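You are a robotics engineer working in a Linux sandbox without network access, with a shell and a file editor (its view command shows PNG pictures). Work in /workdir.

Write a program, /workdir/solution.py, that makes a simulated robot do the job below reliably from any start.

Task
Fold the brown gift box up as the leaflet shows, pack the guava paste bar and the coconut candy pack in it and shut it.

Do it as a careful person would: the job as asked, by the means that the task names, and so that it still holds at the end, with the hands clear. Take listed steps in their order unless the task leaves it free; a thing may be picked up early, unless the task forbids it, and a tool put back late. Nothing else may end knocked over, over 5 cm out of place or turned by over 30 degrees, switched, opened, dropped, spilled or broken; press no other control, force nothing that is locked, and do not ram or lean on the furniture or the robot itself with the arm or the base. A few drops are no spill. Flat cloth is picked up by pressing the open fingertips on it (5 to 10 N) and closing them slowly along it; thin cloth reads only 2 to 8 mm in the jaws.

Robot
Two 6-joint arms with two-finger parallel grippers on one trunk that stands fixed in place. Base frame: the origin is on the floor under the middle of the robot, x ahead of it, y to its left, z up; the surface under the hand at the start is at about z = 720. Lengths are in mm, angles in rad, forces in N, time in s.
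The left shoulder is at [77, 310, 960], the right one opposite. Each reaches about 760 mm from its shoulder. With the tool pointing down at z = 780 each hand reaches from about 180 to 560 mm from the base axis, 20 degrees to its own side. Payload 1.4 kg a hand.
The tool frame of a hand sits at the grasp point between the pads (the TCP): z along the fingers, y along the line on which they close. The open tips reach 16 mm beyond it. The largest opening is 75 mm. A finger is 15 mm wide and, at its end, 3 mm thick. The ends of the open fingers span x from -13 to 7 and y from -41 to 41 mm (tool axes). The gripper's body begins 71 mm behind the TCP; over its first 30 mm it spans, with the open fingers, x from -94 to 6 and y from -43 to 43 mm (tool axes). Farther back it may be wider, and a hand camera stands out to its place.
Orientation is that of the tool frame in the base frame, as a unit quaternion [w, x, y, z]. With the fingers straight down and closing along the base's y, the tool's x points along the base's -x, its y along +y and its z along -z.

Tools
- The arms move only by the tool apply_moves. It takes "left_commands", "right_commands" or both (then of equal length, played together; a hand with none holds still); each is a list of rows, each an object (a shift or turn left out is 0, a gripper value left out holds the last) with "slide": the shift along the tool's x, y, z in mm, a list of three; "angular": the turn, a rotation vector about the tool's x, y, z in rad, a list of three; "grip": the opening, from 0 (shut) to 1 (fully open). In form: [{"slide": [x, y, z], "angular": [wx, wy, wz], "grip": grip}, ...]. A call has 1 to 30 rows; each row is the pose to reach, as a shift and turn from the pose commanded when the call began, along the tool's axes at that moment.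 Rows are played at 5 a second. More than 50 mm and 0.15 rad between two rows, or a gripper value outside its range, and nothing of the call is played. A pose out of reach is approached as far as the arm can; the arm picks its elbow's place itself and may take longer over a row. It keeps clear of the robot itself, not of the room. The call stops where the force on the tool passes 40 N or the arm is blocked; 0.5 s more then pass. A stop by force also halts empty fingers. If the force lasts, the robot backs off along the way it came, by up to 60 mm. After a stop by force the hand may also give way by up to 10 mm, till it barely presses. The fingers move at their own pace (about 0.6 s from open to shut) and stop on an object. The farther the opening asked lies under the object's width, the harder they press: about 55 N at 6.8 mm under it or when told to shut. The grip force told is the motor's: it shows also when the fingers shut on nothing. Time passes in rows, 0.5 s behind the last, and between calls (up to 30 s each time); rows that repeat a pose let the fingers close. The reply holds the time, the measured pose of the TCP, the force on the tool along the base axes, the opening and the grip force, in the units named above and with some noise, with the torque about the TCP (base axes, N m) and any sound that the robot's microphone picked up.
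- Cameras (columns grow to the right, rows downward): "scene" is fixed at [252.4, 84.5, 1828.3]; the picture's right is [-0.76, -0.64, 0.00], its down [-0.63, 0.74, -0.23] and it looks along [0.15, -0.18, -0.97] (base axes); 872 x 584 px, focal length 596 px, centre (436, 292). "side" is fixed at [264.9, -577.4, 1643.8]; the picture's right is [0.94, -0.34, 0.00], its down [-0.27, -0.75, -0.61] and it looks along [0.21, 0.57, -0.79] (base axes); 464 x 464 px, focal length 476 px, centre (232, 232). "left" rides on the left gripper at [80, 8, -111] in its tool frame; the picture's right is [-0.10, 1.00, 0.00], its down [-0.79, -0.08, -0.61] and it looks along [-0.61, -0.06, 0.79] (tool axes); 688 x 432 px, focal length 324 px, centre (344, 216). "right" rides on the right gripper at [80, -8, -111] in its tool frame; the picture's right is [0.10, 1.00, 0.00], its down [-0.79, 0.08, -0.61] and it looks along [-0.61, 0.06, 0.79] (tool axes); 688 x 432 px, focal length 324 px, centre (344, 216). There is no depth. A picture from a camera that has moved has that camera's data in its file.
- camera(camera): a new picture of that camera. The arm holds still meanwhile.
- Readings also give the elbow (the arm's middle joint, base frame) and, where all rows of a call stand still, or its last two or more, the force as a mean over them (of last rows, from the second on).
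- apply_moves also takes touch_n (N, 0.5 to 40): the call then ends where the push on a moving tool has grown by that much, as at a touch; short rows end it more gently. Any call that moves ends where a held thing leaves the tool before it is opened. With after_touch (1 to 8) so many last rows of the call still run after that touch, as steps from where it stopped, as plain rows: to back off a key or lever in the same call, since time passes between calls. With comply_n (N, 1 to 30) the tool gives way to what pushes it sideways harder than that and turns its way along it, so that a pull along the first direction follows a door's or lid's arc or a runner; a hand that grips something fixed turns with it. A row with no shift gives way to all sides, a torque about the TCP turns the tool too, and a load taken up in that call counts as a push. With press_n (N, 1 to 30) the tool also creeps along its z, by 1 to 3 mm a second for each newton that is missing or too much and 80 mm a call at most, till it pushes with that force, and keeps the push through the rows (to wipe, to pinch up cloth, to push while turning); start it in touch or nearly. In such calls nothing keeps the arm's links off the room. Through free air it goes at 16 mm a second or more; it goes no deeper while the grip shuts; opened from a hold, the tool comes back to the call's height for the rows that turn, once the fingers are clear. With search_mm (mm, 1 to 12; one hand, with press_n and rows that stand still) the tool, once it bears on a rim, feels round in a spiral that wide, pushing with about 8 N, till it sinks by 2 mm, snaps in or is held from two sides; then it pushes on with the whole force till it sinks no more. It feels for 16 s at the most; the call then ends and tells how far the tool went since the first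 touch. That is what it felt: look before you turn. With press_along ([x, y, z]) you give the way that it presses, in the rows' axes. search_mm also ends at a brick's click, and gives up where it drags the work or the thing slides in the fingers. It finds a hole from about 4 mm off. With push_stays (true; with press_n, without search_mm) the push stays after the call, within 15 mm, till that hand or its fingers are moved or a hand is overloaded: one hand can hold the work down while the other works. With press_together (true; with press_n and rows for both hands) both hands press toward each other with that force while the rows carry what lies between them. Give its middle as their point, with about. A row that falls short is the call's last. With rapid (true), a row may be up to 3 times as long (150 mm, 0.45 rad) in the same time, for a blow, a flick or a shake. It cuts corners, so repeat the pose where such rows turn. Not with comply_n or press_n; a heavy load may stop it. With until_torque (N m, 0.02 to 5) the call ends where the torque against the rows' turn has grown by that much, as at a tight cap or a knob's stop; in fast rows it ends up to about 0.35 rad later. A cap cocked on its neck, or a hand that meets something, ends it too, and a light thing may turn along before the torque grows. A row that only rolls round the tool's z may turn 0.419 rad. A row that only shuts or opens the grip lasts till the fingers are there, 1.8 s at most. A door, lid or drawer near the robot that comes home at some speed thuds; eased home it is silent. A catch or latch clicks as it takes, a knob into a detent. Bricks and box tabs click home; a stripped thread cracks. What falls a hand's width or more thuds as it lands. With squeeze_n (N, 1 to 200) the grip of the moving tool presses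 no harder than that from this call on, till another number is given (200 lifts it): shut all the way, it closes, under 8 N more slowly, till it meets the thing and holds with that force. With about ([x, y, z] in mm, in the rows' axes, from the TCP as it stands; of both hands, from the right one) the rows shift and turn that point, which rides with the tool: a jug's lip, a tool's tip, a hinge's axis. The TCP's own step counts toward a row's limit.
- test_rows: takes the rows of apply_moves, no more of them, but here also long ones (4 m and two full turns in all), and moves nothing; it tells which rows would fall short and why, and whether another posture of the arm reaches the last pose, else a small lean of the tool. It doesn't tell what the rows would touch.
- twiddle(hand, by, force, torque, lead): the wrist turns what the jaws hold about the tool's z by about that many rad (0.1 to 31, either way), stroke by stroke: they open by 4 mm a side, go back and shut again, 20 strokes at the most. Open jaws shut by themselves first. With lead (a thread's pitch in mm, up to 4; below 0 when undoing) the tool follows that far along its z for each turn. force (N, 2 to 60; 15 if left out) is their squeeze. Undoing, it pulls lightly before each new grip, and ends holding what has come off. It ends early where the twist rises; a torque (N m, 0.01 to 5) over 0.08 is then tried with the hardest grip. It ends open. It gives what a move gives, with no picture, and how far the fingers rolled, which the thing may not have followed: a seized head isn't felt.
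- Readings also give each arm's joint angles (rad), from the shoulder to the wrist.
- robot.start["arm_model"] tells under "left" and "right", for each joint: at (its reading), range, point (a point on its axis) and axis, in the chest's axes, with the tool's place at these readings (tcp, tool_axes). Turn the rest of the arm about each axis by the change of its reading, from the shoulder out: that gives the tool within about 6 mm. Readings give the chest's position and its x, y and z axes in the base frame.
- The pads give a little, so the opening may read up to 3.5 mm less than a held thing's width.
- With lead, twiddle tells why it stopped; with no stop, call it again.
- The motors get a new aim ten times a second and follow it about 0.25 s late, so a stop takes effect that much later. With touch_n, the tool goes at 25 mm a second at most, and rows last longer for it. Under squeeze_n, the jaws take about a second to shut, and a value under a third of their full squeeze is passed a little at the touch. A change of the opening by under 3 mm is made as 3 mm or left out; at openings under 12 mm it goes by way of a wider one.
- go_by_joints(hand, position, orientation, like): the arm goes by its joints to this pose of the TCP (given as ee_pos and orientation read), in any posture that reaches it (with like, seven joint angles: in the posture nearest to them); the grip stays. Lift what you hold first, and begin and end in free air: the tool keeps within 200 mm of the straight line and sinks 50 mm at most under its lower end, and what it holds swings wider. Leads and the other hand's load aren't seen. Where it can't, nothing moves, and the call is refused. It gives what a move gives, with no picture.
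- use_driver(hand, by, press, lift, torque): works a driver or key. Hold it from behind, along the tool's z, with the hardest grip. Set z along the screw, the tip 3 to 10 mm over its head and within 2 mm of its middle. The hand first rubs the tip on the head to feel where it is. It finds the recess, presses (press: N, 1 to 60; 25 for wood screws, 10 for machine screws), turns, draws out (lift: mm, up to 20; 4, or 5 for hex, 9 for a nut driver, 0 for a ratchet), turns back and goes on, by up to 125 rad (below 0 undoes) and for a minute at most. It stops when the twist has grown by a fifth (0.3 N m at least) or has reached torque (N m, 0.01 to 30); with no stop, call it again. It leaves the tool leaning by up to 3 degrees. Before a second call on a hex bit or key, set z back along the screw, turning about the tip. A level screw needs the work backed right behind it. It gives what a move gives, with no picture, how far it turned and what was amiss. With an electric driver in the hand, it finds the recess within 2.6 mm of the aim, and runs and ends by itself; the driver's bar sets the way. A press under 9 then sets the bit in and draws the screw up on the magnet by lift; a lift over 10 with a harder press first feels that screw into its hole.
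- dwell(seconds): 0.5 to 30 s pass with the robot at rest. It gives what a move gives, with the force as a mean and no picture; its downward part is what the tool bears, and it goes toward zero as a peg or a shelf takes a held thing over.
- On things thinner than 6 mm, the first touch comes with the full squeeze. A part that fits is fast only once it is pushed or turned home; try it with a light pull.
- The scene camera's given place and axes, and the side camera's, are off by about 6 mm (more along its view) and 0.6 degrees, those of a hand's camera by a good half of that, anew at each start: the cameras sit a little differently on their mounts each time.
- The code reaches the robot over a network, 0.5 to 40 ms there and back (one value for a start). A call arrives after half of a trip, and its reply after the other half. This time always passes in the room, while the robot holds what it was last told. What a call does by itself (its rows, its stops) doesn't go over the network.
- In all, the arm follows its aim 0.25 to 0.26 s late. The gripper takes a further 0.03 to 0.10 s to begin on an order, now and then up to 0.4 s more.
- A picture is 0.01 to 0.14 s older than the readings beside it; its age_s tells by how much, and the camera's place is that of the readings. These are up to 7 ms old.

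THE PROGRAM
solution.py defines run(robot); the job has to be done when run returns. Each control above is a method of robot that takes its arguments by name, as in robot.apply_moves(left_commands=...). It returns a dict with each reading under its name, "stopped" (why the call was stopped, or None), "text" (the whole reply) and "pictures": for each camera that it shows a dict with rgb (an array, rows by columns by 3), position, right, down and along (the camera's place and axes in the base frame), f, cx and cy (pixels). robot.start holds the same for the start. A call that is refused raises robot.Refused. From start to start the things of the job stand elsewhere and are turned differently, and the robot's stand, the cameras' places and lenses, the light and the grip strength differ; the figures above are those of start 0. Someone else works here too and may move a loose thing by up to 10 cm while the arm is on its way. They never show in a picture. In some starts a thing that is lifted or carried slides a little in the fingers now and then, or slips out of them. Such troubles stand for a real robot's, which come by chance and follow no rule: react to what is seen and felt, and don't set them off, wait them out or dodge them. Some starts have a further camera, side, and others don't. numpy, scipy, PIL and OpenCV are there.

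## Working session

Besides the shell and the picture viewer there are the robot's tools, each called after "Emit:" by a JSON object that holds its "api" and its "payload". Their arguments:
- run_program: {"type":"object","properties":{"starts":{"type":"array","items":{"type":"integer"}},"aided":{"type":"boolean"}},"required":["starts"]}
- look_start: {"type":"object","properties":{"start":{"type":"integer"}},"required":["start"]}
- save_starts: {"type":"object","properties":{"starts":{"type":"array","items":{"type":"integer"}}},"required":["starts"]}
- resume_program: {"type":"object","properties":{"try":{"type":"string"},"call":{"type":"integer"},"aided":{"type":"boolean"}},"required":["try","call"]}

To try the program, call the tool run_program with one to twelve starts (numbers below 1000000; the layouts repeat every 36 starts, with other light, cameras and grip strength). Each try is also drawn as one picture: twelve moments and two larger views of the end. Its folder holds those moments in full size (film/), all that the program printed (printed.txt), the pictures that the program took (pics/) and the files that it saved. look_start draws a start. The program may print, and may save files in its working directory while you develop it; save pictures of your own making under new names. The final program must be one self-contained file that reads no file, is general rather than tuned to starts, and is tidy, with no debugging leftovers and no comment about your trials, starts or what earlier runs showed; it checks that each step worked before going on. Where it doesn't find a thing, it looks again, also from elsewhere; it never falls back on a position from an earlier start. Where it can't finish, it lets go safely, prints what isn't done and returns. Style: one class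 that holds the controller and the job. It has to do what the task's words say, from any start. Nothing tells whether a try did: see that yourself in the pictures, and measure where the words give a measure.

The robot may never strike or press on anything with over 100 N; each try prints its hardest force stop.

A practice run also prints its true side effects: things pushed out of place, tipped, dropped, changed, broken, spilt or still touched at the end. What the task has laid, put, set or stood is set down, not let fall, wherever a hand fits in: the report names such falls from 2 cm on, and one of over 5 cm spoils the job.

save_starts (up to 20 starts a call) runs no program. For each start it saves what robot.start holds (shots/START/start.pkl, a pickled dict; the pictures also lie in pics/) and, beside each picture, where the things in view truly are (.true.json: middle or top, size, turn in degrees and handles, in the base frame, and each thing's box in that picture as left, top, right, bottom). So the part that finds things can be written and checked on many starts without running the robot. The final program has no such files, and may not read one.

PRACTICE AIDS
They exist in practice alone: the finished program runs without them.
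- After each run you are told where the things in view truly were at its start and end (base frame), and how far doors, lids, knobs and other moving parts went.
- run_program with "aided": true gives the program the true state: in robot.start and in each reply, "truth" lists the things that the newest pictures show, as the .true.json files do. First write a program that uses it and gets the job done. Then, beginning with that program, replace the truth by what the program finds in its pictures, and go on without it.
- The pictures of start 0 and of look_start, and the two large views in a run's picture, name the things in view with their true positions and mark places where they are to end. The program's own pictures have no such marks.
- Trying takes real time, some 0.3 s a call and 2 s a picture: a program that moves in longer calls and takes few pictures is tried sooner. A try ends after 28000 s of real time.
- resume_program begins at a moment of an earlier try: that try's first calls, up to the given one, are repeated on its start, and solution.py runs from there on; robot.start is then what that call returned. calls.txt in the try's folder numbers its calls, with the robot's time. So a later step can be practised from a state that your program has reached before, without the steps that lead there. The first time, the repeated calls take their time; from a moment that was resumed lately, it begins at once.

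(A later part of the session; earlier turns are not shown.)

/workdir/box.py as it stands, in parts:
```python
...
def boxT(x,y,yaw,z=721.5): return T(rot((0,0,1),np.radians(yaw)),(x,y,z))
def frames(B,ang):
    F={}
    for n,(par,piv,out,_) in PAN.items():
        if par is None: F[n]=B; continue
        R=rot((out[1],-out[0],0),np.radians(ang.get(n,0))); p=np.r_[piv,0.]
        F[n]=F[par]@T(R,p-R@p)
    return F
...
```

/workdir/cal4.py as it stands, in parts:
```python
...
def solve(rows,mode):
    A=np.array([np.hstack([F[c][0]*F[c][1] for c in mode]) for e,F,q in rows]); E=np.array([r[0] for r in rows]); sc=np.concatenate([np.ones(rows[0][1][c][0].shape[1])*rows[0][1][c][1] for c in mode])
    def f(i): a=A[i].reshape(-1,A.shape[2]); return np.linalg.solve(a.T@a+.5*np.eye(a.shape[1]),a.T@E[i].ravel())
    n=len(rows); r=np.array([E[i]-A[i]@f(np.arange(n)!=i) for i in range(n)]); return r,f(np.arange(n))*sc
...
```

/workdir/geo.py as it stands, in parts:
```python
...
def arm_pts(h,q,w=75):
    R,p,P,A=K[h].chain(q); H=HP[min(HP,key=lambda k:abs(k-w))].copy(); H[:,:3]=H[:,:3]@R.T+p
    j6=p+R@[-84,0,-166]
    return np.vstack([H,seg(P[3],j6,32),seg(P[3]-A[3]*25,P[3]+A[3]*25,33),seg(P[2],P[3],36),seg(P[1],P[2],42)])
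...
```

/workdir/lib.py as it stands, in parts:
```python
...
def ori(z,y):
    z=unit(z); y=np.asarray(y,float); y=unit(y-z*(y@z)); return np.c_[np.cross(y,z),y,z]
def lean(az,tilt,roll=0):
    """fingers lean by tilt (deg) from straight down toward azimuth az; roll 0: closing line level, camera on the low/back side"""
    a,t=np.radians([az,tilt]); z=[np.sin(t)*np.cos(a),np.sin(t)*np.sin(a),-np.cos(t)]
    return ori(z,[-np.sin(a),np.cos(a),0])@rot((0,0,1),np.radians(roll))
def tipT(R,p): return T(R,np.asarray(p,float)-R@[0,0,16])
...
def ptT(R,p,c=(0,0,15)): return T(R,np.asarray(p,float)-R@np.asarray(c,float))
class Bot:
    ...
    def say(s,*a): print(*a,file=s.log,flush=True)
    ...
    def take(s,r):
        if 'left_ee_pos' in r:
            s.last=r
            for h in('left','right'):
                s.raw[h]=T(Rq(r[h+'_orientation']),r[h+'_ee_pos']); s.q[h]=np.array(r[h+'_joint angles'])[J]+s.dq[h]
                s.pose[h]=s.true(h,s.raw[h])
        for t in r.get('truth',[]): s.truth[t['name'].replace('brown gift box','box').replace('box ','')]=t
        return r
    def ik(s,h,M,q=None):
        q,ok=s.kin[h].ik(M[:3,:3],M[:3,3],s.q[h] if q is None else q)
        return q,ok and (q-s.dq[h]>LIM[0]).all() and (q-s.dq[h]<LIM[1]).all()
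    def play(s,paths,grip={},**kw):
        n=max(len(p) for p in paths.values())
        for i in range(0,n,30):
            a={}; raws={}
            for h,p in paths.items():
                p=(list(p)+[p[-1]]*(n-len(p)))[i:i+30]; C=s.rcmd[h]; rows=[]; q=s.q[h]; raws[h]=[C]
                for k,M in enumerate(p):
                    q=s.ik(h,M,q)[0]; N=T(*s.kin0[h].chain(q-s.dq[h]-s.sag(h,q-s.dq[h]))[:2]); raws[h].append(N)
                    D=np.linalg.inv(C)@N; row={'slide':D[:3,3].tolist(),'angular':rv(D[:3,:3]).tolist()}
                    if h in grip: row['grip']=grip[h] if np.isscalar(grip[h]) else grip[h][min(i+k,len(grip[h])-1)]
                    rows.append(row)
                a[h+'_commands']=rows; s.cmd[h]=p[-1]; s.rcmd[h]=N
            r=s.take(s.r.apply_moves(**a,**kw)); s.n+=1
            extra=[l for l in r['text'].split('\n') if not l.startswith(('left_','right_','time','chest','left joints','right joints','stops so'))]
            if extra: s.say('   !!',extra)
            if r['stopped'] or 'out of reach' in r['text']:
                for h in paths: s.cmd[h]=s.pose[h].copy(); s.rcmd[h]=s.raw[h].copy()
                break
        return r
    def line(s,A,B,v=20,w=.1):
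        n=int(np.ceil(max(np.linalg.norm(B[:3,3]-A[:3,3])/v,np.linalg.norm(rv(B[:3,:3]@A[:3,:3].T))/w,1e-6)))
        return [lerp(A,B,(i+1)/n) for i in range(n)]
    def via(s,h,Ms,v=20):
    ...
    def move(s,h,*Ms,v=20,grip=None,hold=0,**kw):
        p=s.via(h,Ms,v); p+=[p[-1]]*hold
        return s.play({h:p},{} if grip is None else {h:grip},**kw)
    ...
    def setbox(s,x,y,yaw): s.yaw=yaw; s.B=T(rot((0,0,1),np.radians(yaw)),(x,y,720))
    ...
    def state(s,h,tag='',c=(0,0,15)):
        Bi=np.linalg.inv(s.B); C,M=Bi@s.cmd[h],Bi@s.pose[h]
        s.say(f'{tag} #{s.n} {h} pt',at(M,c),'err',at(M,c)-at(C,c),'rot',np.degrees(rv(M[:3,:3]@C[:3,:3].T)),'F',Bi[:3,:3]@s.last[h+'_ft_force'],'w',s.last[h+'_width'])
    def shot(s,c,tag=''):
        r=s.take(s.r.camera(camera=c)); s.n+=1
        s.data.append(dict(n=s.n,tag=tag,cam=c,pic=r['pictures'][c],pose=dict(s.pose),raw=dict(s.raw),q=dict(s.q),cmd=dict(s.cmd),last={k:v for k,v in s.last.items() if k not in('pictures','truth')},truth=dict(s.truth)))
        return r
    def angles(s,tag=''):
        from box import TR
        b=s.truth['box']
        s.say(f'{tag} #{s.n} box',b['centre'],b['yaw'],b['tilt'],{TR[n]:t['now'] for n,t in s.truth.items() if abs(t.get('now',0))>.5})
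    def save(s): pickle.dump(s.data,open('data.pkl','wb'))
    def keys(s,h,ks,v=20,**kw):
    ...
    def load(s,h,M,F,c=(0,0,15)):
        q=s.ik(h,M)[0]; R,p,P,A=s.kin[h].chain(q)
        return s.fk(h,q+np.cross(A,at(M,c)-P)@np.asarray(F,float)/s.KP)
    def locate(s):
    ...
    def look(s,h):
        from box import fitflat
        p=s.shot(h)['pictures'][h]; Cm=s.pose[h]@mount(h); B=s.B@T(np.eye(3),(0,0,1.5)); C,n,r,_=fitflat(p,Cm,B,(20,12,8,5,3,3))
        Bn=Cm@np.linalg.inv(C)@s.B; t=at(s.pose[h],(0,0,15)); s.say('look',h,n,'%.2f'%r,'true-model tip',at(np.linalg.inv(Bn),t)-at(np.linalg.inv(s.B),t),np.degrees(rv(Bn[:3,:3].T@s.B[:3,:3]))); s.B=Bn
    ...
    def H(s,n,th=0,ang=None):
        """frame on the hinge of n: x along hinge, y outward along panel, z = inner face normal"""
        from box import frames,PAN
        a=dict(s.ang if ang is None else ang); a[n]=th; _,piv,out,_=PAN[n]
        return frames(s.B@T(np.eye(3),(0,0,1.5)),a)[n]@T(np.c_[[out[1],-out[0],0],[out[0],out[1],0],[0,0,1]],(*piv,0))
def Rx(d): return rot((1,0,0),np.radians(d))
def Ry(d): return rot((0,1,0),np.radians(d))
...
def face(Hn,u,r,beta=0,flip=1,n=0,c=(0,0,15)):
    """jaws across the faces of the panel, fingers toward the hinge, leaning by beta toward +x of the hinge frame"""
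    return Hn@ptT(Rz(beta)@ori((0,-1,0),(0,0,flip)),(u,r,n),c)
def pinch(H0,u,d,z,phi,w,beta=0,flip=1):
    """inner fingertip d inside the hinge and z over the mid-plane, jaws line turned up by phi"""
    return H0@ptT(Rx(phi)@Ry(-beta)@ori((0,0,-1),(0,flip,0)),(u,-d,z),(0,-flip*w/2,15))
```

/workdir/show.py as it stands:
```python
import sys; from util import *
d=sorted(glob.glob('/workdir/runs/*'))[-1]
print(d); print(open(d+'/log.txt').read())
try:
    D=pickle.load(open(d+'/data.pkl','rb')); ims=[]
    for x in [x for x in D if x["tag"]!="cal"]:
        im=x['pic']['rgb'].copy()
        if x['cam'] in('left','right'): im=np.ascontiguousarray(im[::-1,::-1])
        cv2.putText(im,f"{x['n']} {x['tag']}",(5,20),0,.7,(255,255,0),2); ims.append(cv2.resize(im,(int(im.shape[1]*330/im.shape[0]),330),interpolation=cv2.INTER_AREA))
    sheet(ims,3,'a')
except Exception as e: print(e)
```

View /workdir/v/leaf.png

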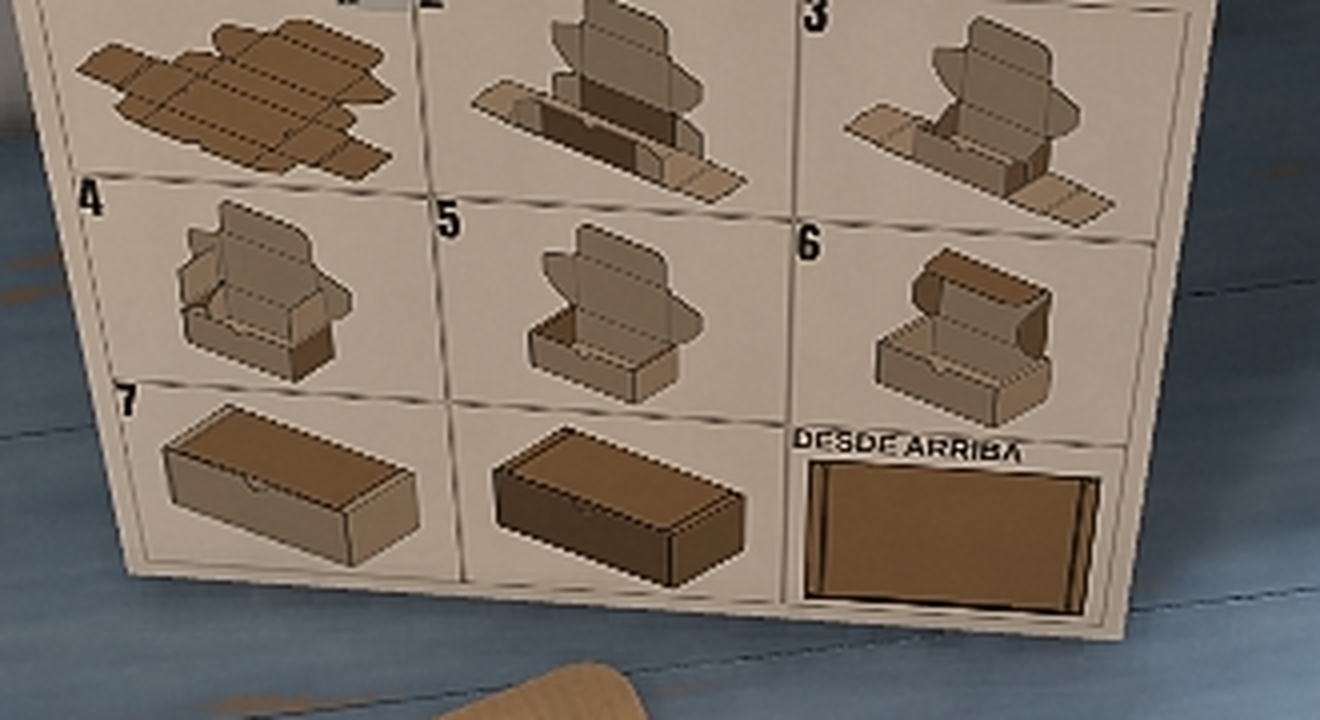

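View /workdir/v/a.png

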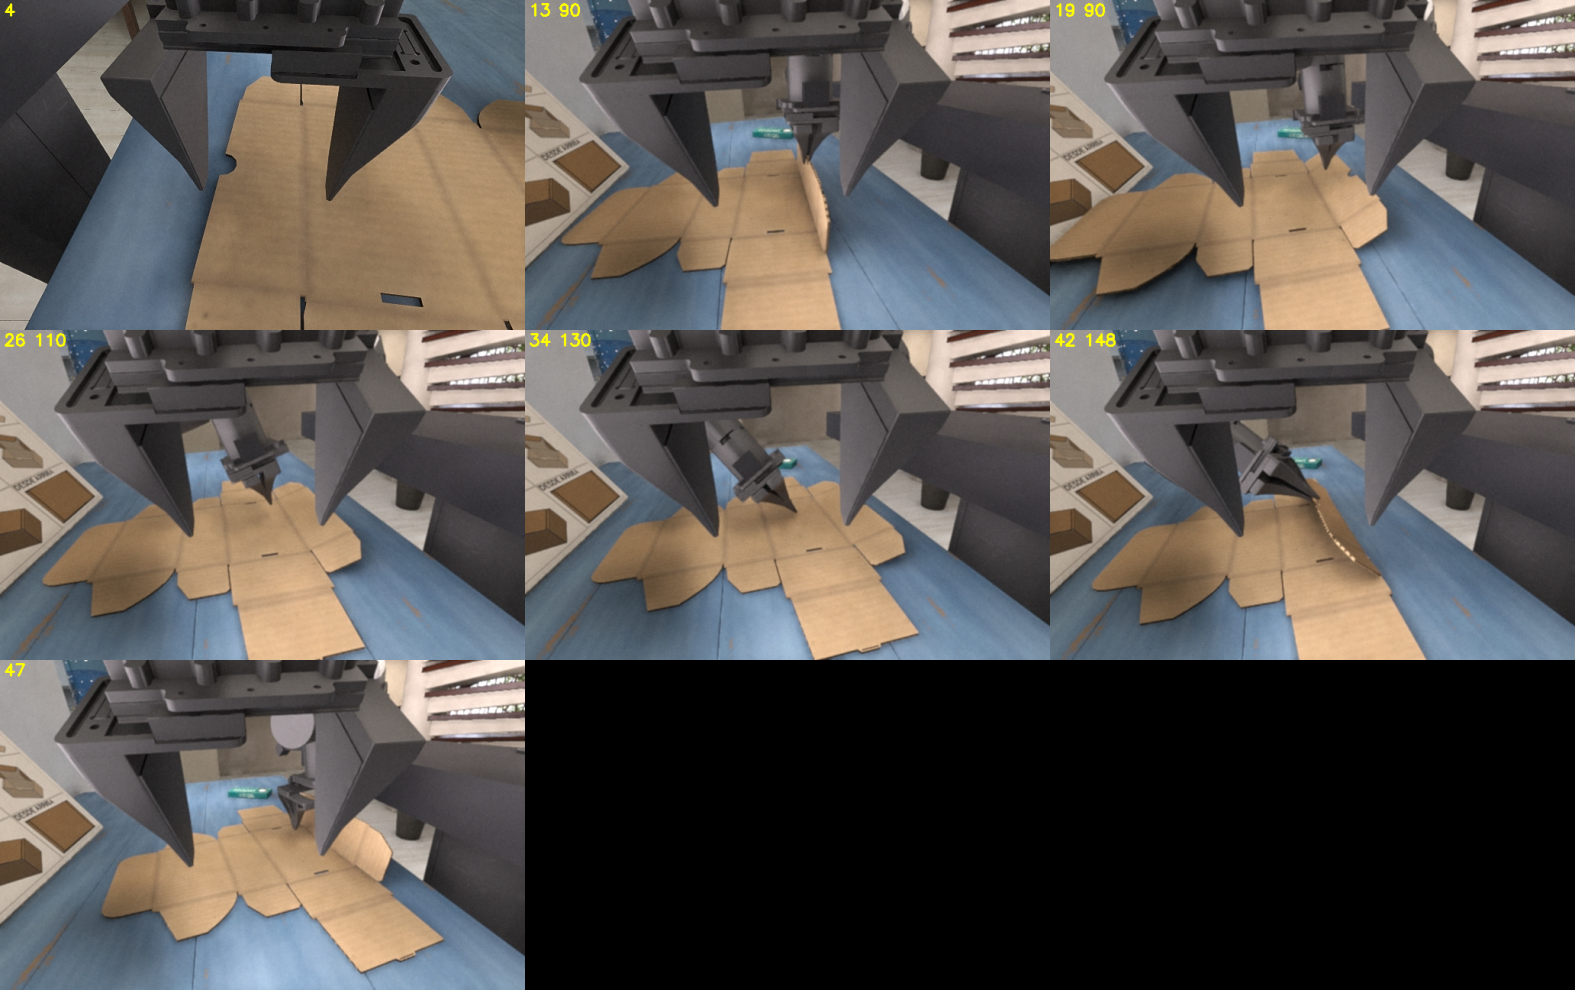

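```bash
cd /workdir; cat shots/15/pics/000_scene.true.json | python -c "
import json,sys
d=json.load(sys.stdin)
for k,v in d.items():
    if k!='things': print(k,v)
for t in d['things']: print(t)
"; cat reach.py; head -30 runs/021_start15/log.txt; cat runs/021_start15/printed.txt | tail -20
```

```text
time_s 0.0
{'name': 'brown gift box', 'centre': [361.0, -76.0, 721.0], 'size': [176.0, 103.0, 3.0], 'yaw': -96.0, 'tilt': 0, 'foot_top_z': [720.0, 723.0], 'box': [389, 303, 483, 367]}
{'name': 'guava paste bar', 'centre': [310.0, 324.0, 730.0], 'size': [110.0, 48.0, 20.0], 'yaw': -55.0, 'tilt': 0, 'foot_top_z': [720.0, 740.0], 'box': [609, 298, 635, 321]}
{'name': 'brown gift box inside', 'top': [365.0, -77.0, 723.0], 'size': [132.0, 76.0], 'yaw': -96.0}
{'name': 'coconut candy pack', 'centre': [317.0, -425.0, 729.0], 'size': [118.0, 50.0, 18.0], 'yaw': -29.0, 'tilt': 0, 'foot_top_z': [720.0, 738.0], 'box': [227, 285, 267, 344]}
{'name': 'brown gift box left wall top', 'centre': [378.0, 78.0, 721.0], 'moves': 'turns', 'axis': [0.99, -0.11, 0.0], 'pivot': [378.0, 74.0, 721.0], 'now': -0.0, 'shut_open': [90.0, 0.0], 'box': [509, 319, 518, 369]}
{'name': 'brown gift box left front ear', 'centre': [292.0, 40.0, 721.0], 'handles': [[297.0, 56.0, 721.0]], 'moves': 'turns', 'axis': [0.99, -0.11, 0.0], 'pivot': [287.0, 18.0, 721.0], 'now': -0.0, 'shut_open': [90.0, 0.0], 'box': [482, 283, 508, 315]}
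{'name': 'brown gift box left inner wall', 'centre': [382.0, 111.0, 721.0], 'handles': [[385.0, 135.0, 721.0]], 'moves': 'turns', 'axis': [0.99, -0.11, 0.0], 'pivot': [379.0, 81.0, 721.0], 'now': -0.0, 'shut_open': [90.0, 0.0], 'box': [518, 320, 549, 364]}
{'name': 'brown gift box left outer wall', 'centre': [374.0, 43.0, 721.0], 'moves': 'turns', 'axis': [0.99, -0.11, 0.0], 'pivot': [371.0, 12.0, 721.0], 'now': -0.0, 'shut_open': [90.0, 0.0], 'box': [477, 314, 516, 371]}
{'name': 'brown gift box right outer wall', 'centre': [347.0, -195.0, 721.0], 'moves': 'turns', 'axis': [-0.99, 0.11, 0.0], 'pivot': [351.0, -164.0, 721.0], 'now': -0.0, 'shut_open': [90.0, 0.0], 'box': [356, 299, 393, 356]}
{'name': 'brown gift box right wall top', 'centre': [343.0, -230.0, 721.0], 'moves': 'turns', 'axis': [-0.99, 0.11, 0.0], 'pivot': [344.0, -226.0, 721.0], 'now': -0.0, 'shut_open': [90.0, 0.0], 'box': [352, 300, 361, 345]}
{'name': 'brown gift box right inner wall', 'centre': [340.0, -264.0, 721.0], 'handles': [[337.0, -287.0, 721.0]], 'moves': 'turns', 'axis': [-0.99, 0.11, 0.0], 'pivot': [343.0, -233.0, 721.0], 'now': -0.0, 'shut_open': [90.0, 0.0], 'box': [324, 298, 357, 344]}
{'name': 'brown gift box left back ear', 'centre': [454.0, 22.0, 721.0], 'handles': [[452.0, 39.0, 721.0]], 'moves': 'turns', 'axis': [0.99, -0.11, 0.0], 'pivot': [454.0, -1.0, 721.0], 'now': 0.0, 'shut_open': [90.0, 0.0], 'box': [471, 368, 498, 398]}
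{'name': 'brown gift box right front ear', 'centre': [268.0, -174.0, 721.0], 'handles': [[270.0, -191.0, 721.0]], 'moves': 'turns', 'axis': [-0.99, 0.11, 0.0], 'pivot': [268.0, -151.0, 721.0], 'now': -0.0, 'shut_open': [90.0, 0.0], 'box': [371, 272, 399, 302]}
{'name': 'brown gift box right back ear', 'centre': [430.0, -192.0, 721.0], 'handles': [[424.0, -208.0, 721.0]], 'moves': 'turns', 'axis': [-0.99, 0.11, 0.0], 'pivot': [435.0, -170.0, 721.0], 'now': 0.0, 'shut_open': [90.0, 0.0], 'box': [381, 357, 386, 381]}
{'name': 'brown gift box front wall', 'centre': [279.0, -67.0, 721.0], 'moves': 'turns', 'axis': [0.11, 0.99, 0.0], 'pivot': [310.0, -70.0, 721.0], 'now': 0.0, 'shut_open': [90.0, 0.0], 'box': [395, 271, 486, 314]}
{'name': 'brown gift box back wall', 'centre': [443.0, -85.0, 721.0], 'moves': 'turns', 'axis': [-0.11, -0.99, 0.0], 'pivot': [412.0, -82.0, 721.0], 'now': -0.0, 'shut_open': [90.0, 0.0], 'box': [401, 358, 475, 398]}
from util import *; from lib import *
S=start(15); K={h:Kin(S['arm_model'][h]) for h in('left','right')}
def solve(h,M):
    best=None
    for q0 in ([0,.8,1.2,.9,1.57,0],[0,.6,2,-.3,1.57,0],[.5,.8,1.5,0,1.,1],[.5,.8,1.5,0,2.1,-1],[.5,.8,1.5,0,1.,-1],[.5,.8,1.5,0,2.1,1]):
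        q,ok=K[h].ik(M[:3,:3],M[:3,3],q0); q=(q+np.pi)%(2*np.pi)-np.pi
        if ok:
            m=min((q-LIM[0]).min(),(LIM[1]-q).min())
            if best is None or m>best[0]: best=(m,q)
            if m>0: break
    return best or (-9,None)
if __name__=='__main__':
  for p in((300,-20),(400,0),(500,0),(400,-200),(560,-110)):
    print('right hand tip at',p,'rows: tilt; cols: az -180..150 step 30; letters: roll 0(o) 90(+) -90(-) 180(x)')
    for tilt in(0,15,30,45,60,70):
        print('%3d'%tilt,' '.join(''.join(ch if solve('right',tipT(lean(az,tilt,r),(*p,730)))[0]>0 else '.' for ch,r in zip('o+-x',(0,90,-90,180))) for az in range(-180,180,30)))
look right 88 0.23 true-model tip [ 2.  -0.8 -0.8] [-0.6  0.9  0.1]
peak #8 box [362.0, -76.0, 721.0] -97.0 0 {'front': 54.9}
free #10 box [361.0, -77.0, 722.0] -96.0 0 {'front': 23.0}
   !! ['stopped in row 10 (right hand): the held thing left the tool; the commanded pose is now the measured one']
mid #11 right pt [ 24.1 -72.7  32.6] err [0. 0. 0.] rot [0. 0. 0.] F [-2.2  1.3  0.2] w 15.8
 #11 box [370.0, -75.0, 722.0] -97.0 1 {'front': 51.7}
   g 8.4
top90 #12 right pt [ 24.8 -47.7  42.9] err [-7.2  9.3  8.7] rot [ 2.   1.2 -0.4] F [-0.1  0.4  7.2] w 2.8
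 #12 box [368.0, -75.0, 721.0] -97.0 0 {'front': 87.5}
   g 58.2
  rel #15 box [382.0, -78.0, 724.0] -93.0 2 {'front': 20.1, 'back': -0.6}
mid #17 right pt [ 32.5 -67.6  30.8] err [ 0.9 -4.3 -2.4] rot [-1.2  0.2 -0.2] F [ 0.5 -1.1  1. ] w 4.8
 #17 box [385.0, -75.0, 725.0] -87.0 3 {'outerL': 0.8, 'outerR': 0.8, 'front': 31.1}
   g 0.2
top90 #18 right pt [ 31.9 -61.3  30.2] err [ 0.3 -3.3 -3.2] rot [-0.9  0.3  0.1] F [ 1.3 -1.7 -0.2] w 0.0
 #18 box [385.0, -75.0, 725.0] -87.0 3 {'outerL': 0.8, 'outerR': 0.8, 'front': 31.1}
   g 25.4
waited #19 box [385.0, -75.0, 725.0] -87.0 3 {'outerL': 0.8, 'outerR': 0.8, 'front': 31.1}
  rel #21 box [362.0, -80.0, 734.0] -92.0 13 {'outerL': 0.7, 'outerR': 0.8, 'front': 20.0, 'back': -0.6}
mid #23 right pt [ 32.5 -65.2  32.9] err [ 1.  -2.2 -1.2] rot [-0.6  0.  -0.4] F [ 1.  -1.6 -0.3] w 5.2
 #23 box [352.0, -82.0, 722.0] -89.0 0 {'front': 18.6}
   g 0.0
top110 #25 right pt [ 27.3 -33.8  23.6] err [ 0.6 -2.2 -2.7] rot [-0.8  0.1  0. ] F [ 0.1 -0.4  0.2] w 0.0
 #25 box [352.0, -82.0, 722.0] -89.0 0 {'front': 18.6}
   g 19.3
  rel #29 box [340.0, -83.0, 722.0] -91.0 0 {'front': 16.6}
mid #31 right pt [ 32.4 -68.6  32.7] err [ 1.1 -3.1 -1.8] rot [-1.  -0.2 -0.2] F [ 0.  -1.6  1. ] w 6.5
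 #31 box [328.0, -86.0, 722.0] -88.0 0 {'front': 15.7}
   g 0.0
top130 #33 right pt [ 24.6 -12.7   7.8] err [ 0.3 -3.4 -2.3] rot [-0.8  0.3  0.3] F [ 1.  -1.9  0.8] w 0.0
```

```bash
cd /workdir; cat > t.py <<'E'
from geo import *
def Hf(B,n,th,ang={}):
    a=dict(ang); a[n]=th; _,piv,out,_=PAN[n]
    return frames(B,a)[n]@T(np.c_[[out[1],-out[0],0],[out[0],out[1],0],[0,0,1]],(*piv,0))
# right hand; hinge point p; az = direction the wall's outside faces
for p in ((350,0),(450,0),(550,0),(400,-150),(500,-150),(600,-200),(350,100)):
    print('hinge at',p)
    for flip in(1,-1):
        row=[]
        for az in range(-90,181,30):
            B=boxT(0,0,az+90); B[:2,3]=p-at(B,(0,-51.5,0))[:2]
            top=0; q=None
            for th in range(90,171,10):
                M=face(Hf(B,'front',th),0,42,0,flip)
                m,q=solve('right',M)
                if m<.08: break
                a=arm_pts('right',q,0); a=a[a[:,3]>0]
                if (a[:,2]-a[:,3]).min()<722: break
                top=th
            row.append('%4d'%top)
        print(' flip',flip,'az -90..180:',''.join(row))
E
python t.py
```

```text
hinge at (350, 0)
 flip 1 az -90..180:  100 120 150 150 150 140   0   0   0   0
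 flip -1 az -90..180:    0   0   0   0 140 150 150 150 120 100
hinge at (450, 0)
 flip 1 az -90..180:   90   0   0 150 150 150   0   0   0   0
 flip -1 az -90..180:    0   0   0   0 150 150 150   0   0  90
hinge at (550, 0)
 flip 1 az -90..180:    0   0   0   0   0   0   0   0   0   0
 flip -1 az -90..180:    0   0   0   0   0   0   0   0   0   0
hinge at (400, -150)
 flip 1 az -90..180:  120 150 150 150 130   0   0   0   0 110
 flip -1 az -90..180:    0   0   0 100 140 150 150 140 120 110
hinge at (500, -150)
 flip 1 az -90..180:  100 140 150 150 150   0   0   0   0 100
 flip -1 az -90..180:    0   0   0 150 150 150 150 100  90  90
hinge at (600, -200)
 flip 1 az -90..180:    0   0   0   0   0   0   0   0   0   0
 flip -1 az -90..180:    0   0   0   0   0   0   0   0   0   0
hinge at (350, 100)
 flip 1 az -90..180:   90   0   0   0 150 150   0   0   0   0
 flip -1 az -90..180:    0   0   0   0  90 150 150   0   0   0
```

```bash
cd /workdir; python - <<'E'
s=open('lib.py').read()
s=s.replace("""                for h in paths: s.cmd[h]=s.pose[h].copy(); s.rcmd[h]=s.raw[h].copy()
                break
""","""                for h in paths: s.cmd[h]=s.pose[h].copy(); s.rcmd[h]=s.raw[h].copy()
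                if 'left the tool' in r['text']:
                    k=i+int(r['text'].split('stopped in row ')[1].split()[0])-1; k=max(k,1) if n>1 else 0
                    return s.play({h:list(p)[min(k,len(p)-1):] for h,p in paths.items()},{h:g if np.isscalar(g) else g[min(k,len(g)-1):] for h,g in grip.items()},**kw)
                break
""")
open('lib.py','w').write(s)
E
cat > solution.py <<'E'
import sys; sys.path.insert(0,'/workdir')
from lib import *
def run(robot):
    b=Bot(robot); b.setbox(361,-76,-96.3); P=b.P
    b.shot('scene','cal'); b.locate()
    def Q(z,phi,w=75,F=0,share=0,d=10,g=None): return b.load('right',pinch(b.H('front',0),-30,d,z,phi,w,3+max(phi-15,0)*.4,1),(0,0,-F),(0,-w/2+share*w,15)),g or w
    b.move('right',Q(60,-3)[0],Q(20,-3)[0],grip=1,v=30,hold=2); b.look('right')
    b.keys('right',[Q(10,-2.5),(*Q(1,-2.5),4)],v=5); b.keys('right',[(*Q(1,-2.5,F=16,share=.25),5)])
    b.keys('right',[Q(1,-2.5,w,16,.25,d=min(10,w-60)) for w in(72,69,66,63,60,57,57)])
    b.keys('right',[(*Q(1+3*np.sin(np.radians(p)),p,58,21,0,d=-3,g=57),2) for p in(0,8,15,21,27,35,42,50,56)]); b.angles('peak')
    b.keys('right',[(b.cmd['right'],75,3)])
    b.move('right',Q(2,56,d=3)[0],Q(6,50,d=9)[0],Q(6,0,d=9)[0],v=15); b.angles('free')
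    def G(th,phi,a=21,F=0,sq=0):
        m=np.radians(90-th+phi); w=min(a*np.tan(m)+3/np.cos(m),72); H=b.H('front',0); t=np.radians(th)
        M=H@ptT(Rx(phi)@Ry(-3)@ori((0,0,-1),(0,1,0)),(-30,62.5*np.cos(t)+1.5*np.sin(t),62.5*np.sin(t)-1.5*np.cos(t)),(0,w/2,15-a))
        return b.load('right',M,(0,0,-F)),(0 if sq else w)
    def st(t): b.state('right',t); b.angles(); b.say('   g',b.last['right_grasp_force'])
    b.locate(); cur=23
    b.keys('right',[(*G(t,0,F=6*min(1,(t-cur)/20)),2) for t in np.r_[np.arange(cur,85,8.)]]); st('mid')
    b.keys('right',[(*G(90,0,F=4,sq=1),6)]); st('grip')
    b.setbox(420,-50,165); b.keys('right',[G(90,0,F=0,sq=1)],v=12); st('carried'); b.shot('scene')
    for top,wait in((120,0),(120,25),(140,0),(155,0),(155,25)):
        b.keys('right',[G(t,t-90,F=7,sq=1) for t in np.linspace(90,top,(top-90)//4)]+[(*G(top,top-90,F=7,sq=1),2)])
        st(f'top{top}')
        if wait: b.take(robot.dwell(seconds=wait)); b.angles('waited')
        else: b.shot('scene',str(top))
        b.keys('right',[G(t,t-90,F=2,sq=1) for t in np.linspace(top,90,(top-90)//5)])
        b.keys('right',[(G(90,0,sq=1)[0],75,5)]); b.angles('  rel')
        b.take(robot.dwell(seconds=5)); b.angles('  rel')
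        b.locate()
        if top==155 and wait: break
        b.keys('right',[(*G(90,0,F=3,sq=1),8)])
    b.take(robot.dwell(seconds=30)); b.angles('later'); b.shot('scene')
    b.save()
E
```

```text
(no output)
```

Emit:
{"api": "run_program", "payload": {"starts": [15], "aided": true}}

```text
start 15: the program ran to its end; ended at 171 s after 44 calls; force stops 0; side effects: none; picture: runs/022_start15/film.png
truly, at the start (base frame, mm): brown gift box middle [361.0, -76.0, 721.0], turned -96.0 degrees; guava paste bar middle [310.0, 324.0, 730.0], turned -55.0 degrees; brown gift box inside top [365.0, -77.0, 723.0], turned -96.0 degrees; coconut candy pack middle [317.0, -425.0, 729.0], turned -29.0 degrees; brown gift box left wall top middle [378.0, 78.0, 721.0], turned to -0.0 degrees (shut 90.0, open 0.0); brown gift box left front ear middle [292.0, 40.0, 721.0], turned to -0.0 degrees (shut 90.0, open 0.0); brown gift box left inner wall middle [382.0, 111.0, 721.0], turned to -0.0 degrees (shut 90.0, open 0.0); brown gift box left outer wall middle [374.0, 43.0, 721.0], turned to -0.0 degrees (shut 90.0, open 0.0); brown gift box right outer wall middle [347.0, -195.0, 721.0], turned to -0.0 degrees (shut 90.0, open 0.0); brown gift box right wall top middle [343.0, -230.0, 721.0], turned to -0.0 degrees (shut 90.0, open 0.0); brown gift box right inner wall middle [340.0, -264.0, 721.0], turned to -0.0 degrees (shut 90.0, open 0.0); brown gift box left back ear middle [454.0, 22.0, 721.0], turned to 0.0 degrees (shut 90.0, open 0.0); brown gift box right front ear middle [268.0, -174.0, 721.0], turned to -0.0 degrees (shut 90.0, open 0.0); brown gift box right back ear middle [430.0, -192.0, 721.0], turned to 0.0 degrees (shut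 90.0, open 0.0); brown gift box front wall middle [279.0, -67.0, 721.0], turned to 0.0 degrees (shut 90.0, open 0.0); brown gift box back wall middle [443.0, -85.0, 721.0], turned to -0.0 degrees (shut 90.0, open 0.0)
truly, at the end (base frame, mm): brown gift box middle [404.0, -56.0, 722.0], turned -95.0 degrees; guava paste bar middle [310.0, 324.0, 730.0], turned -55.0 degrees; brown gift box inside top [408.0, -57.0, 723.0], turned -95.0 degrees; coconut candy pack middle [317.0, -425.0, 729.0], turned -29.0 degrees; brown gift box front wall middle [322.0, -49.0, 722.0], turned to 0.4 degrees (shut 90.0, open 0.0); brown gift box right front ear middle [314.0, -157.0, 722.0], turned to 0.0 degrees (shut 90.0, open 0.0); brown gift box right outer wall middle [394.0, -176.0, 722.0], turned to 0.0 degrees (shut 90.0, open 0.0); brown gift box right wall top middle [391.0, -211.0, 722.0], turned to -0.0 degrees (shut 90.0, open 0.0); brown gift box left front ear middle [332.0, 58.0, 722.0], turned to 0.0 degrees (shut 90.0, open 0.0); brown gift box right inner wall middle [388.0, -244.0, 722.0], turned to 0.0 degrees (shut 90.0, open 0.0); brown gift box back wall middle [487.0, -63.0, 722.0], turned to -0.0 degrees (shut 90.0, open 0.0); brown gift box right back ear middle [476.0, -170.0, 722.0], turned to 0.1 degrees (shut 90.0, open 0.0); brown gift box left outer wall middle [414.0, 63.0, 722.0], turned to 0.0 degrees (shut 90.0, open 0.0); brown gift box left wall top middle [417.0, 98.0, 722.0], turned to 0.0 degrees (shut 90.0, open 0.0); brown gift box left back ear middle [494.0, 44.0, 722.0], turned to 0.1 degrees (shut 90.0, open 0.0); brown gift box left inner wall middle [420.0, 132.0, 722.0], turned to 0.0 degrees (shut 90.0, open 0.0)
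truly, parts that move: brown gift box left wall top turns from 90 (shut) to 0 (open) degrees: -0 at the start, -0 to -0 on the way, 0 at the end; brown gift box left front ear turns from 90 (shut) to 0 (open) degrees: -0 at the start, -0 to -0 on the way, 0 at the end; brown gift box left inner wall turns from 90 (shut) to 0 (open) degrees: -0 at the start, -0 to -0 on the way, 0 at the end; brown gift box left outer wall turns from 90 (shut) to 0 (open) degrees: -0 at the start, -0 to 0.1 on the way, 0 at the end; brown gift box right outer wall turns from 90 (shut) to 0 (open) degrees: -0 at the start, -0 to 0.1 on the way, 0 at the end; brown gift box right wall top turns from 90 (shut) to 0 (open) degrees: -0 at the start, -0 to -0 on the way, -0 at the end; brown gift box right inner wall turns from 90 (shut) to 0 (open) degrees: -0 at the start, -0 to -0 on the way, 0 at the end; brown gift box left back ear turns from 90 (shut) to 0 (open) degrees: 0 at the start, 0 to 0.1 on the way, 0.1 at the end
```

```bash
cd /workdir; python show.py
```

```text
/workdir/runs/022_start15
   !! ['right hand out of reach, approached as far as the arm can: row 14 (row 14: the arm would meet the other arm; short by 10.0 mm and 0.07 rad)']
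look right 139 0.18 true-model tip [-1.6  0.5  1. ] [-0.5  0.1  0.1]
   !! ['right hand out of reach, approached as far as the arm can: row 1 (row 1: the arm would meet the other arm; short by 5.0 mm and 0.017 rad)']
   !! ['right hand out of reach, approached as far as the arm can: row 1 (row 1: the arm would meet the other arm; short by 18.0 mm and 0.035 rad)']
peak #7 box [360.0, -76.0, 722.0] -96.0 0 {}
free #9 box [371.0, -67.0, 722.0] -97.0 0 {'front': 0.6}
   !! ['right hand out of reach, approached as far as the arm can: row 7 (row 7: the arm would meet the other arm; short by 3.0 mm and 0.0 rad)']
mid #10 right pt [ 34.6 -91.5   7.6] err [0. 0. 0.] rot [0. 0. 0.] F [-0.3  1.  -0.8] w 24.0
 #10 box [371.0, -67.0, 722.0] -97.0 0 {}
   g 0.0
   !! ['right hand out of reach, approached as far as the arm can: row 1 (row 1: the arm would meet the other arm; short by 7.0 mm and 0.0 rad)']
grip #11 right pt [ 35.  -91.4   8.3] err [0. 0. 0.] rot [0. 0. 0.] F [-0.3 -0.8 -0.6] w 0.0
 #11 box [371.0, -67.0, 722.0] -97.0 0 {}
   g 44.8
   !! ['right hand out of reach, approached as far as the arm can: row 1 (row 1: the arm would meet the other arm; short by 9.0 mm and 0.087 rad)']
carried #12 right pt [128.7  76.9   8.3] err [0. 0. 0.] rot [0. 0. 0.] F [-0.1 -0.2 -1.6] w 0.0
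 #12 box [371.0, -67.0, 722.0] -97.0 0 {}
   g 44.6
   !! ['right hand out of reach, approached as far as the arm can: row 1 (row 1: the arm would meet the other arm; short by 8.0 mm and 0.087 rad)']
top120 #14 right pt [128.7  76.9   8.4] err [0. 0. 0.] rot [0. 0. 0.] F [-0.9 -0.  -1. ] w 0.0
 #14 box [371.0, -67.0, 722.0] -97.0 0 {}
   g 44.4
   !! ['right hand out of reach, approached as far as the arm can: row 27 (row 27: the arm would meet the other arm; short by 4.0 mm and 0.052 rad)']
   !! ['right hand out of reach, approached as far as the arm can: row 2 (row 2: the arm would meet the other arm; short by 3.0 mm and 0.035 rad)']
  rel #17 box [371.0, -67.0, 722.0] -97.0 0 {}
  rel #17 box [371.0, -67.0, 722.0] -97.0 0 {}
   !! ['right hand out of reach, approached as far as the arm can: row 6 (row 6: the arm would meet the other arm; short by 4.0 mm and 0.052 rad)']
   !! ['right hand out of reach, approached as far as the arm can: row 1 (row 1: the arm would meet the other arm; short by 7.0 mm and 0.087 rad)']
top120 #19 right pt [-39.5  -0.7  37.2] err [0. 0. 0.] rot [0. 0. 0.] F [-0.3  0.9  0. ] w 0.0
 #19 box [371.0, -67.0, 722.0] -97.0 0 {}
   g 39.8
waited #19 box [371.0, -67.0, 722.0] -97.0 0 {}
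   !! ['right hand out of reach, approached as far as the arm can: row 23 (row 23: the arm would meet the other arm; short by 6.0 mm and 0.087 rad)']
   !! ['right hand out of reach, approached as far as the arm can: row 3 (row 3: the arm would meet the other arm; short by 3.0 mm and 0.052 rad)']
  rel #21 box [371.0, -67.0, 722.0] -97.0 0 {}
  rel #21 box [371.0, -67.0, 722.0] -97.0 0 {}
   !! ['right hand out of reach, approached as far as the arm can: row 4 (row 4: the arm would meet the other arm; short by 3.0 mm and 0.035 rad)']
   IK? right [374.5 -92.9 724.6] [0.49, 1.5, 0.61, 1.69, 1.08, -1.16]
   !! ['right hand out of reach, approached as far as the arm can: row 12 (row 12: joint 4 at its end (1 is at the shoulder); short by 4.0 mm and 0.035 rad)']
top140 #23 right pt [10.6  6.8  4.1] err [0. 0. 0.] rot [0. 0. 0.] F [  8.2 -13.    7. ] w 0.0
 #23 box [383.0, -59.0, 721.0] -98.0 0 {}
   g 41.8
   IK? right [374.5 -88.  742. ] [0.5, 1.41, 0.71, 1.65, 1.07, -1.12]
   !! ['right hand out of reach, approached as far as the arm can: row 1 (row 1: joint 4 at its end (1 is at the shoulder); short by 13.0 mm and 0.087 rad)']
  rel #26 box [380.0, -65.0, 722.0] -97.0 0 {}
  rel #26 box [380.0, -65.0, 722.0] -97.0 0 {}
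   IK? right [381.8 -91.1 727.4] [0.49, 1.49, 0.6, 1.68, 1.1, -1.14]
   !! ['right hand out of reach, approached as far as the arm can: row 12 (row 12: joint 4 at its end (1 is at the shoulder); short by 6.0 mm and 0.07 rad)']
top155 #28 right pt [ 28.7 -13.3   3.6] err [0. 0. 0.] rot [0. 0. 0.] F [  6.9 -12.8   7. ] w 0.0
 #28 box [392.0, -57.0, 721.0] -97.0 0 {}
   g 44.8
   IK? right [365.2 -98.5 736.8] [0.49, 1.39, 0.8, 1.62, 1.09, -1.13]
   !! ['right hand out of reach, approached as far as the arm can: row 1 (row 1: joint 4 at its end (1 is at the shoulder); short by 7.0 mm and 0.07 rad)']
  rel #31 box [394.0, -59.0, 722.0] -96.0 0 {}
  rel #31 box [394.0, -59.0, 722.0] -96.0 0 {}
   IK? right [392.8 -84.8 732.2] [0.51, 1.48, 0.56, 1.67, 1.13, -1.11]
   !! ['right hand out of reach, approached as far as the arm can: row 11 (row 11: joint 4 at its end (1 is at the shoulder); short by 5.0 mm and 0.052 rad)']
top155 #33 right pt [ 23.7 -12.5   3.8] err [0. 0. 0.] rot [0. 0. 0.] F [ 1.6 -5.3  4.6] w 0.0
 #33 box [405.0, -51.0, 721.0] -96.0 0 {}
   g 39.9
waited #33 box [405.0, -51.0, 721.0] -96.0 0 {}
   IK? right [376.9 -90.4 738.2] [0.51, 1.4, 0.73, 1.62, 1.12, -1.12]
   !! ['right hand out of reach, approached as far as the arm can: row 1 (row 1: joint 4 at its end (1 is at the shoulder); short by 10.0 mm and 0.087 rad)']
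  rel #35 box [404.0, -56.0, 722.0] -95.0 0 {}
  rel #35 box [404.0, -56.0, 722.0] -95.0 0 {}
later #35 box [404.0, -56.0, 722.0] -95.0 0 {}
```

```bash
cd /workdir; python - <<'E'
s=open('lib.py').read()
s=s.replace("""                break
        return r
    def line""","""                if 'out of reach' in r['text'] and s.strict: s.shot('scene','abort'); s.save(); raise SystemExit
                break
        return r
    strict=True
    def line""")
open('lib.py','w').write(s)
s=open('solution.py').read()
s=s.replace("    b.shot('scene','cal'); b.locate()\n","    b.move('left',tipT(lean(-90,30),(400,330,900)),v=40)\n    b.shot('scene','cal'); b.locate()\n")
open('solution.py','w').write(s)
E
```

```text
(no output)
```

Emit:
{"api": "run_program", "payload": {"starts": [15], "aided": true}}

```text
start 15: the program ran to its end; ended at 192 s after 46 calls; force stops 0; side effects: none; picture: runs/023_start15/film.png
truly, at the start (base frame, mm): brown gift box middle [361.0, -76.0, 721.0], turned -96.0 degrees; guava paste bar middle [310.0, 324.0, 730.0], turned -55.0 degrees; brown gift box inside top [365.0, -77.0, 723.0], turned -96.0 degrees; coconut candy pack middle [317.0, -425.0, 729.0], turned -29.0 degrees; brown gift box left wall top middle [378.0, 78.0, 721.0], turned to -0.0 degrees (shut 90.0, open 0.0); brown gift box left front ear middle [292.0, 40.0, 721.0], turned to -0.0 degrees (shut 90.0, open 0.0); brown gift box left inner wall middle [382.0, 111.0, 721.0], turned to -0.0 degrees (shut 90.0, open 0.0); brown gift box left outer wall middle [374.0, 43.0, 721.0], turned to -0.0 degrees (shut 90.0, open 0.0); brown gift box right outer wall middle [347.0, -195.0, 721.0], turned to -0.0 degrees (shut 90.0, open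 0.0); brown gift box right wall top middle [343.0, -230.0, 721.0], turned to -0.0 degrees (shut 90.0, open 0.0); brown gift box right inner wall middle [340.0, -264.0, 721.0], turned to -0.0 degrees (shut 90.0, open 0.0); brown gift box left back ear middle [454.0, 22.0, 721.0], turned to 0.0 degrees (shut 90.0, open 0.0); brown gift box right front ear middle [268.0, -174.0, 721.0], turned to -0.0 degrees (shut 90.0, open 0.0); brown gift box right back ear middle [430.0, -192.0, 721.0], turned to 0.0 degrees (shut 90.0, open 0.0); brown gift box front wall middle [279.0, -67.0, 721.0], turned to 0.0 degrees (shut 90.0, open 0.0); brown gift box back wall middle [443.0, -85.0, 721.0], turned to -0.0 degrees (shut 90.0, open 0.0)
truly, at the end (base frame, mm): brown gift box middle [396.0, -67.0, 722.0], turned 167.0 degrees; guava paste bar middle [310.0, 324.0, 730.0], turned -55.0 degrees; brown gift box inside top [395.0, -71.0, 723.0], turned 167.0 degrees; coconut candy pack middle [317.0, -425.0, 729.0], turned -29.0 degrees; brown gift box front wall middle [407.0, -17.0, 753.0], turned to 89.6 degrees (shut 90.0, open 0.0); brown gift box right front ear middle [308.0, 18.0, 751.0], turned to -27.7 degrees (shut 90.0, open 0.0); brown gift box right outer wall middle [279.0, -40.0, 722.0], turned to 0.6 degrees (shut 90.0, open 0.0); brown gift box left front ear middle [512.0, -30.0, 751.0], turned to -27.7 degrees (shut 90.0, open 0.0); brown gift box right wall top middle [245.0, -32.0, 722.0], turned to 0.0 degrees (shut 90.0, open 0.0); brown gift box back wall middle [377.0, -148.0, 721.0], turned to 0.0 degrees (shut 90.0, open 0.0); brown gift box right back ear middle [272.0, -122.0, 722.0], turned to 0.6 degrees (shut 90.0, open 0.0); brown gift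 box left outer wall middle [513.0, -94.0, 722.0], turned to 0.3 degrees (shut 90.0, open 0.0); brown gift box right inner wall middle [212.0, -24.0, 722.0], turned to -0.0 degrees (shut 90.0, open 0.0); brown gift box left wall top middle [546.0, -102.0, 722.0], turned to -0.0 degrees (shut 90.0, open 0.0); brown gift box left back ear middle [482.0, -171.0, 722.0], turned to 0.0 degrees (shut 90.0, open 0.0); brown gift box lid middle [358.0, -227.0, 722.0], turned to 0.0 degrees (shut 90.0, open 0.0)
truly, parts that move: brown gift box left wall top turns from 90 (shut) to 0 (open) degrees: -0 at the start, -0 to -0 on the way, -0 at the end; brown gift box left front ear turns from 90 (shut) to 0 (open) degrees: -0 at the start, -50.9 to -0 on the way, -27.7 at the end; brown gift box left inner wall turns from 90 (shut) to 0 (open) degrees: -0 at the start, -0 to -0 on the way, 0 at the end; brown gift box left outer wall turns from 90 (shut) to 0 (open) degrees: -0 at the start, -0 to 1 on the way, 0.3 at the end; brown gift box right outer wall turns from 90 (shut) to 0 (open) degrees: -0 at the start, -0 to 1.1 on the way, 0.6 at the end; brown gift box right wall top turns from 90 (shut) to 0 (open) degrees: -0 at the start, -0 to -0 on the way, 0 at the end; brown gift box right inner wall turns from 90 (shut) to 0 (open) degrees: -0 at the start, -0 to -0 on the way, -0 at the end; brown gift box left back ear turns from 90 (shut) to 0 (open) degrees: 0 at the start, 0 to 0 on the way, 0 at the end
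```

```bash
cd /workdir; python show.py
```

```text
/workdir/runs/023_start15
look right 88 0.21 true-model tip [ 2.2 -1.1 -0.8] [-0.6  0.9  0.2]
peak #8 box [362.0, -76.0, 721.0] -97.0 0 {'front': 55.6}
free #10 box [362.0, -76.0, 722.0] -96.0 0 {'front': 23.4}
   !! ['stopped in row 8 (right hand): the held thing left the tool; the commanded pose is now the measured one']
mid #12 right pt [ 27.7 -60.5  41.9] err [-4.4  6.1  8.8] rot [1.9 0.6 0.1] F [ 1.1 -3.2  7.3] w 8.0
 #12 box [371.0, -76.0, 721.0] -97.0 0 {'front': 69.7}
   g 18.4
grip #13 right pt [ 27.7 -54.9  43.9] err [-3.2  0.3  6.8] rot [ 0.3  0.5 -0. ] F [-4.2  1.7  4.8] w 6.8
 #13 box [371.0, -76.0, 721.0] -97.0 0 {'front': 75.8}
   g 11.1
carried #14 right pt [ 33.4 -45.2  42.5] err [ 4.5  6.3 -0.5] rot [ 1.  -1.2  0.5] F [-0.6  0.9 -0.6] w 2.5
 #14 box [411.0, -55.0, 722.0] 166.0 1 {'front': 88.0}
   g 57.6
top120 #16 right pt [ 35.5 -23.2  35.1] err [ -5.4 -18.   24.3] rot [-5.3  0.3  1.1] F [-0.4  1.4  9.6] w 2.5
 #16 box [410.0, -56.0, 721.0] 166.0 0 {'front': 118.8}
   g 58.4
  rel #19 box [411.0, -58.0, 722.0] 165.0 0 {'front': 61.7}
  rel #19 box [411.0, -58.0, 722.0] 165.0 0 {'front': 61.7}
top120 #21 right pt [ 26.9 -30.6  36.7] err [-13.9 -24.8  24.8] rot [-6.6  1.1 -0.6] F [-2.1 -0.8  7.2] w 2.5
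 #21 box [409.0, -56.0, 721.0] 164.0 0 {'outerR': 0.7, 'bearR': 0.7, 'front': 120.7}
   g 58.3
waited #21 box [409.0, -56.0, 721.0] 164.0 0 {'outerR': 0.7, 'bearR': 0.7, 'front': 121.1}
  rel #23 box [407.0, -56.0, 722.0] 166.0 0 {'outerR': 0.6, 'bearR': 0.7, 'front': 71.5}
  rel #23 box [407.0, -56.0, 722.0] 166.0 0 {'outerR': 0.6, 'bearR': 0.7, 'front': 71.5}
top140 #25 right pt [ 28.8 -16.5  26.5] err [-12.3 -18.6  28.4] rot [-6.2  1.8  1.1] F [-1.1  2.7  9.5] w 2.5
 #25 box [404.0, -62.0, 721.0] 165.0 0 {'fearL': -4.5, 'fearR': -4.5, 'bearR': 0.7, 'front': 138.7}
   g 58.4
  rel #28 box [404.0, -58.0, 722.0] 166.0 0 {'fearL': -1.2, 'fearR': -1.2, 'bearR': 0.7, 'front': 77.3}
  rel #28 box [404.0, -58.0, 722.0] 166.0 0 {'fearL': -1.2, 'fearR': -1.2, 'bearR': 0.7, 'front': 77.3}
top155 #30 right pt [ 28.7 -15.7  26.8] err [ -9.1 -15.9  37.2] rot [-7.   3.1  2. ] F [ 0.9  2.3 13.9] w 3.2
 #30 box [401.0, -62.0, 726.0] 165.0 5 {'fearL': -20.0, 'outerL': 0.9, 'outerR': 1.0, 'fearR': -20.0, 'bearR': 0.7, 'front': 147.1, 'back': 4.9}
   g 58.1
  rel #33 box [399.0, -62.0, 722.0] 166.0 0 {'fearL': -9.3, 'outerR': 0.7, 'fearR': -9.3, 'bearR': 0.7, 'front': 83.5}
  rel #33 box [399.0, -62.0, 722.0] 166.0 0 {'fearL': -9.3, 'outerR': 0.7, 'fearR': -9.3, 'bearR': 0.7, 'front': 83.5}
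top155 #35 right pt [ 29.6 -15.4  25.9] err [ -7.7 -15.1  35.6] rot [-6.8  2.9  2.5] F [ 0.2  0.1 13.9] w 2.8
 #35 box [395.0, -66.0, 726.0] 165.0 5 {'fearL': -24.2, 'outerL': 1.0, 'outerR': 1.1, 'fearR': -24.2, 'bearR': 0.6, 'front': 148.3, 'back': 5.4}
   g 57.8
waited #35 box [395.0, -68.0, 721.0] 165.0 0 {'fearL': -50.9, 'outerL': 0.8, 'outerR': 0.8, 'fearR': -50.9, 'bearR': 0.6, 'front': 154.3}
  rel #37 box [396.0, -67.0, 722.0] 167.0 0 {'fearL': -27.7, 'outerR': 0.6, 'fearR': -27.7, 'bearR': 0.6, 'front': 89.6}
  rel #37 box [396.0, -67.0, 722.0] 167.0 0 {'fearL': -27.7, 'outerR': 0.6, 'fearR': -27.7, 'bearR': 0.6, 'front': 89.6}
later #37 box [396.0, -67.0, 722.0] 167.0 0 {'fearL': -27.7, 'outerR': 0.6, 'fearR': -27.7, 'bearR': 0.6, 'front': 89.6}
```

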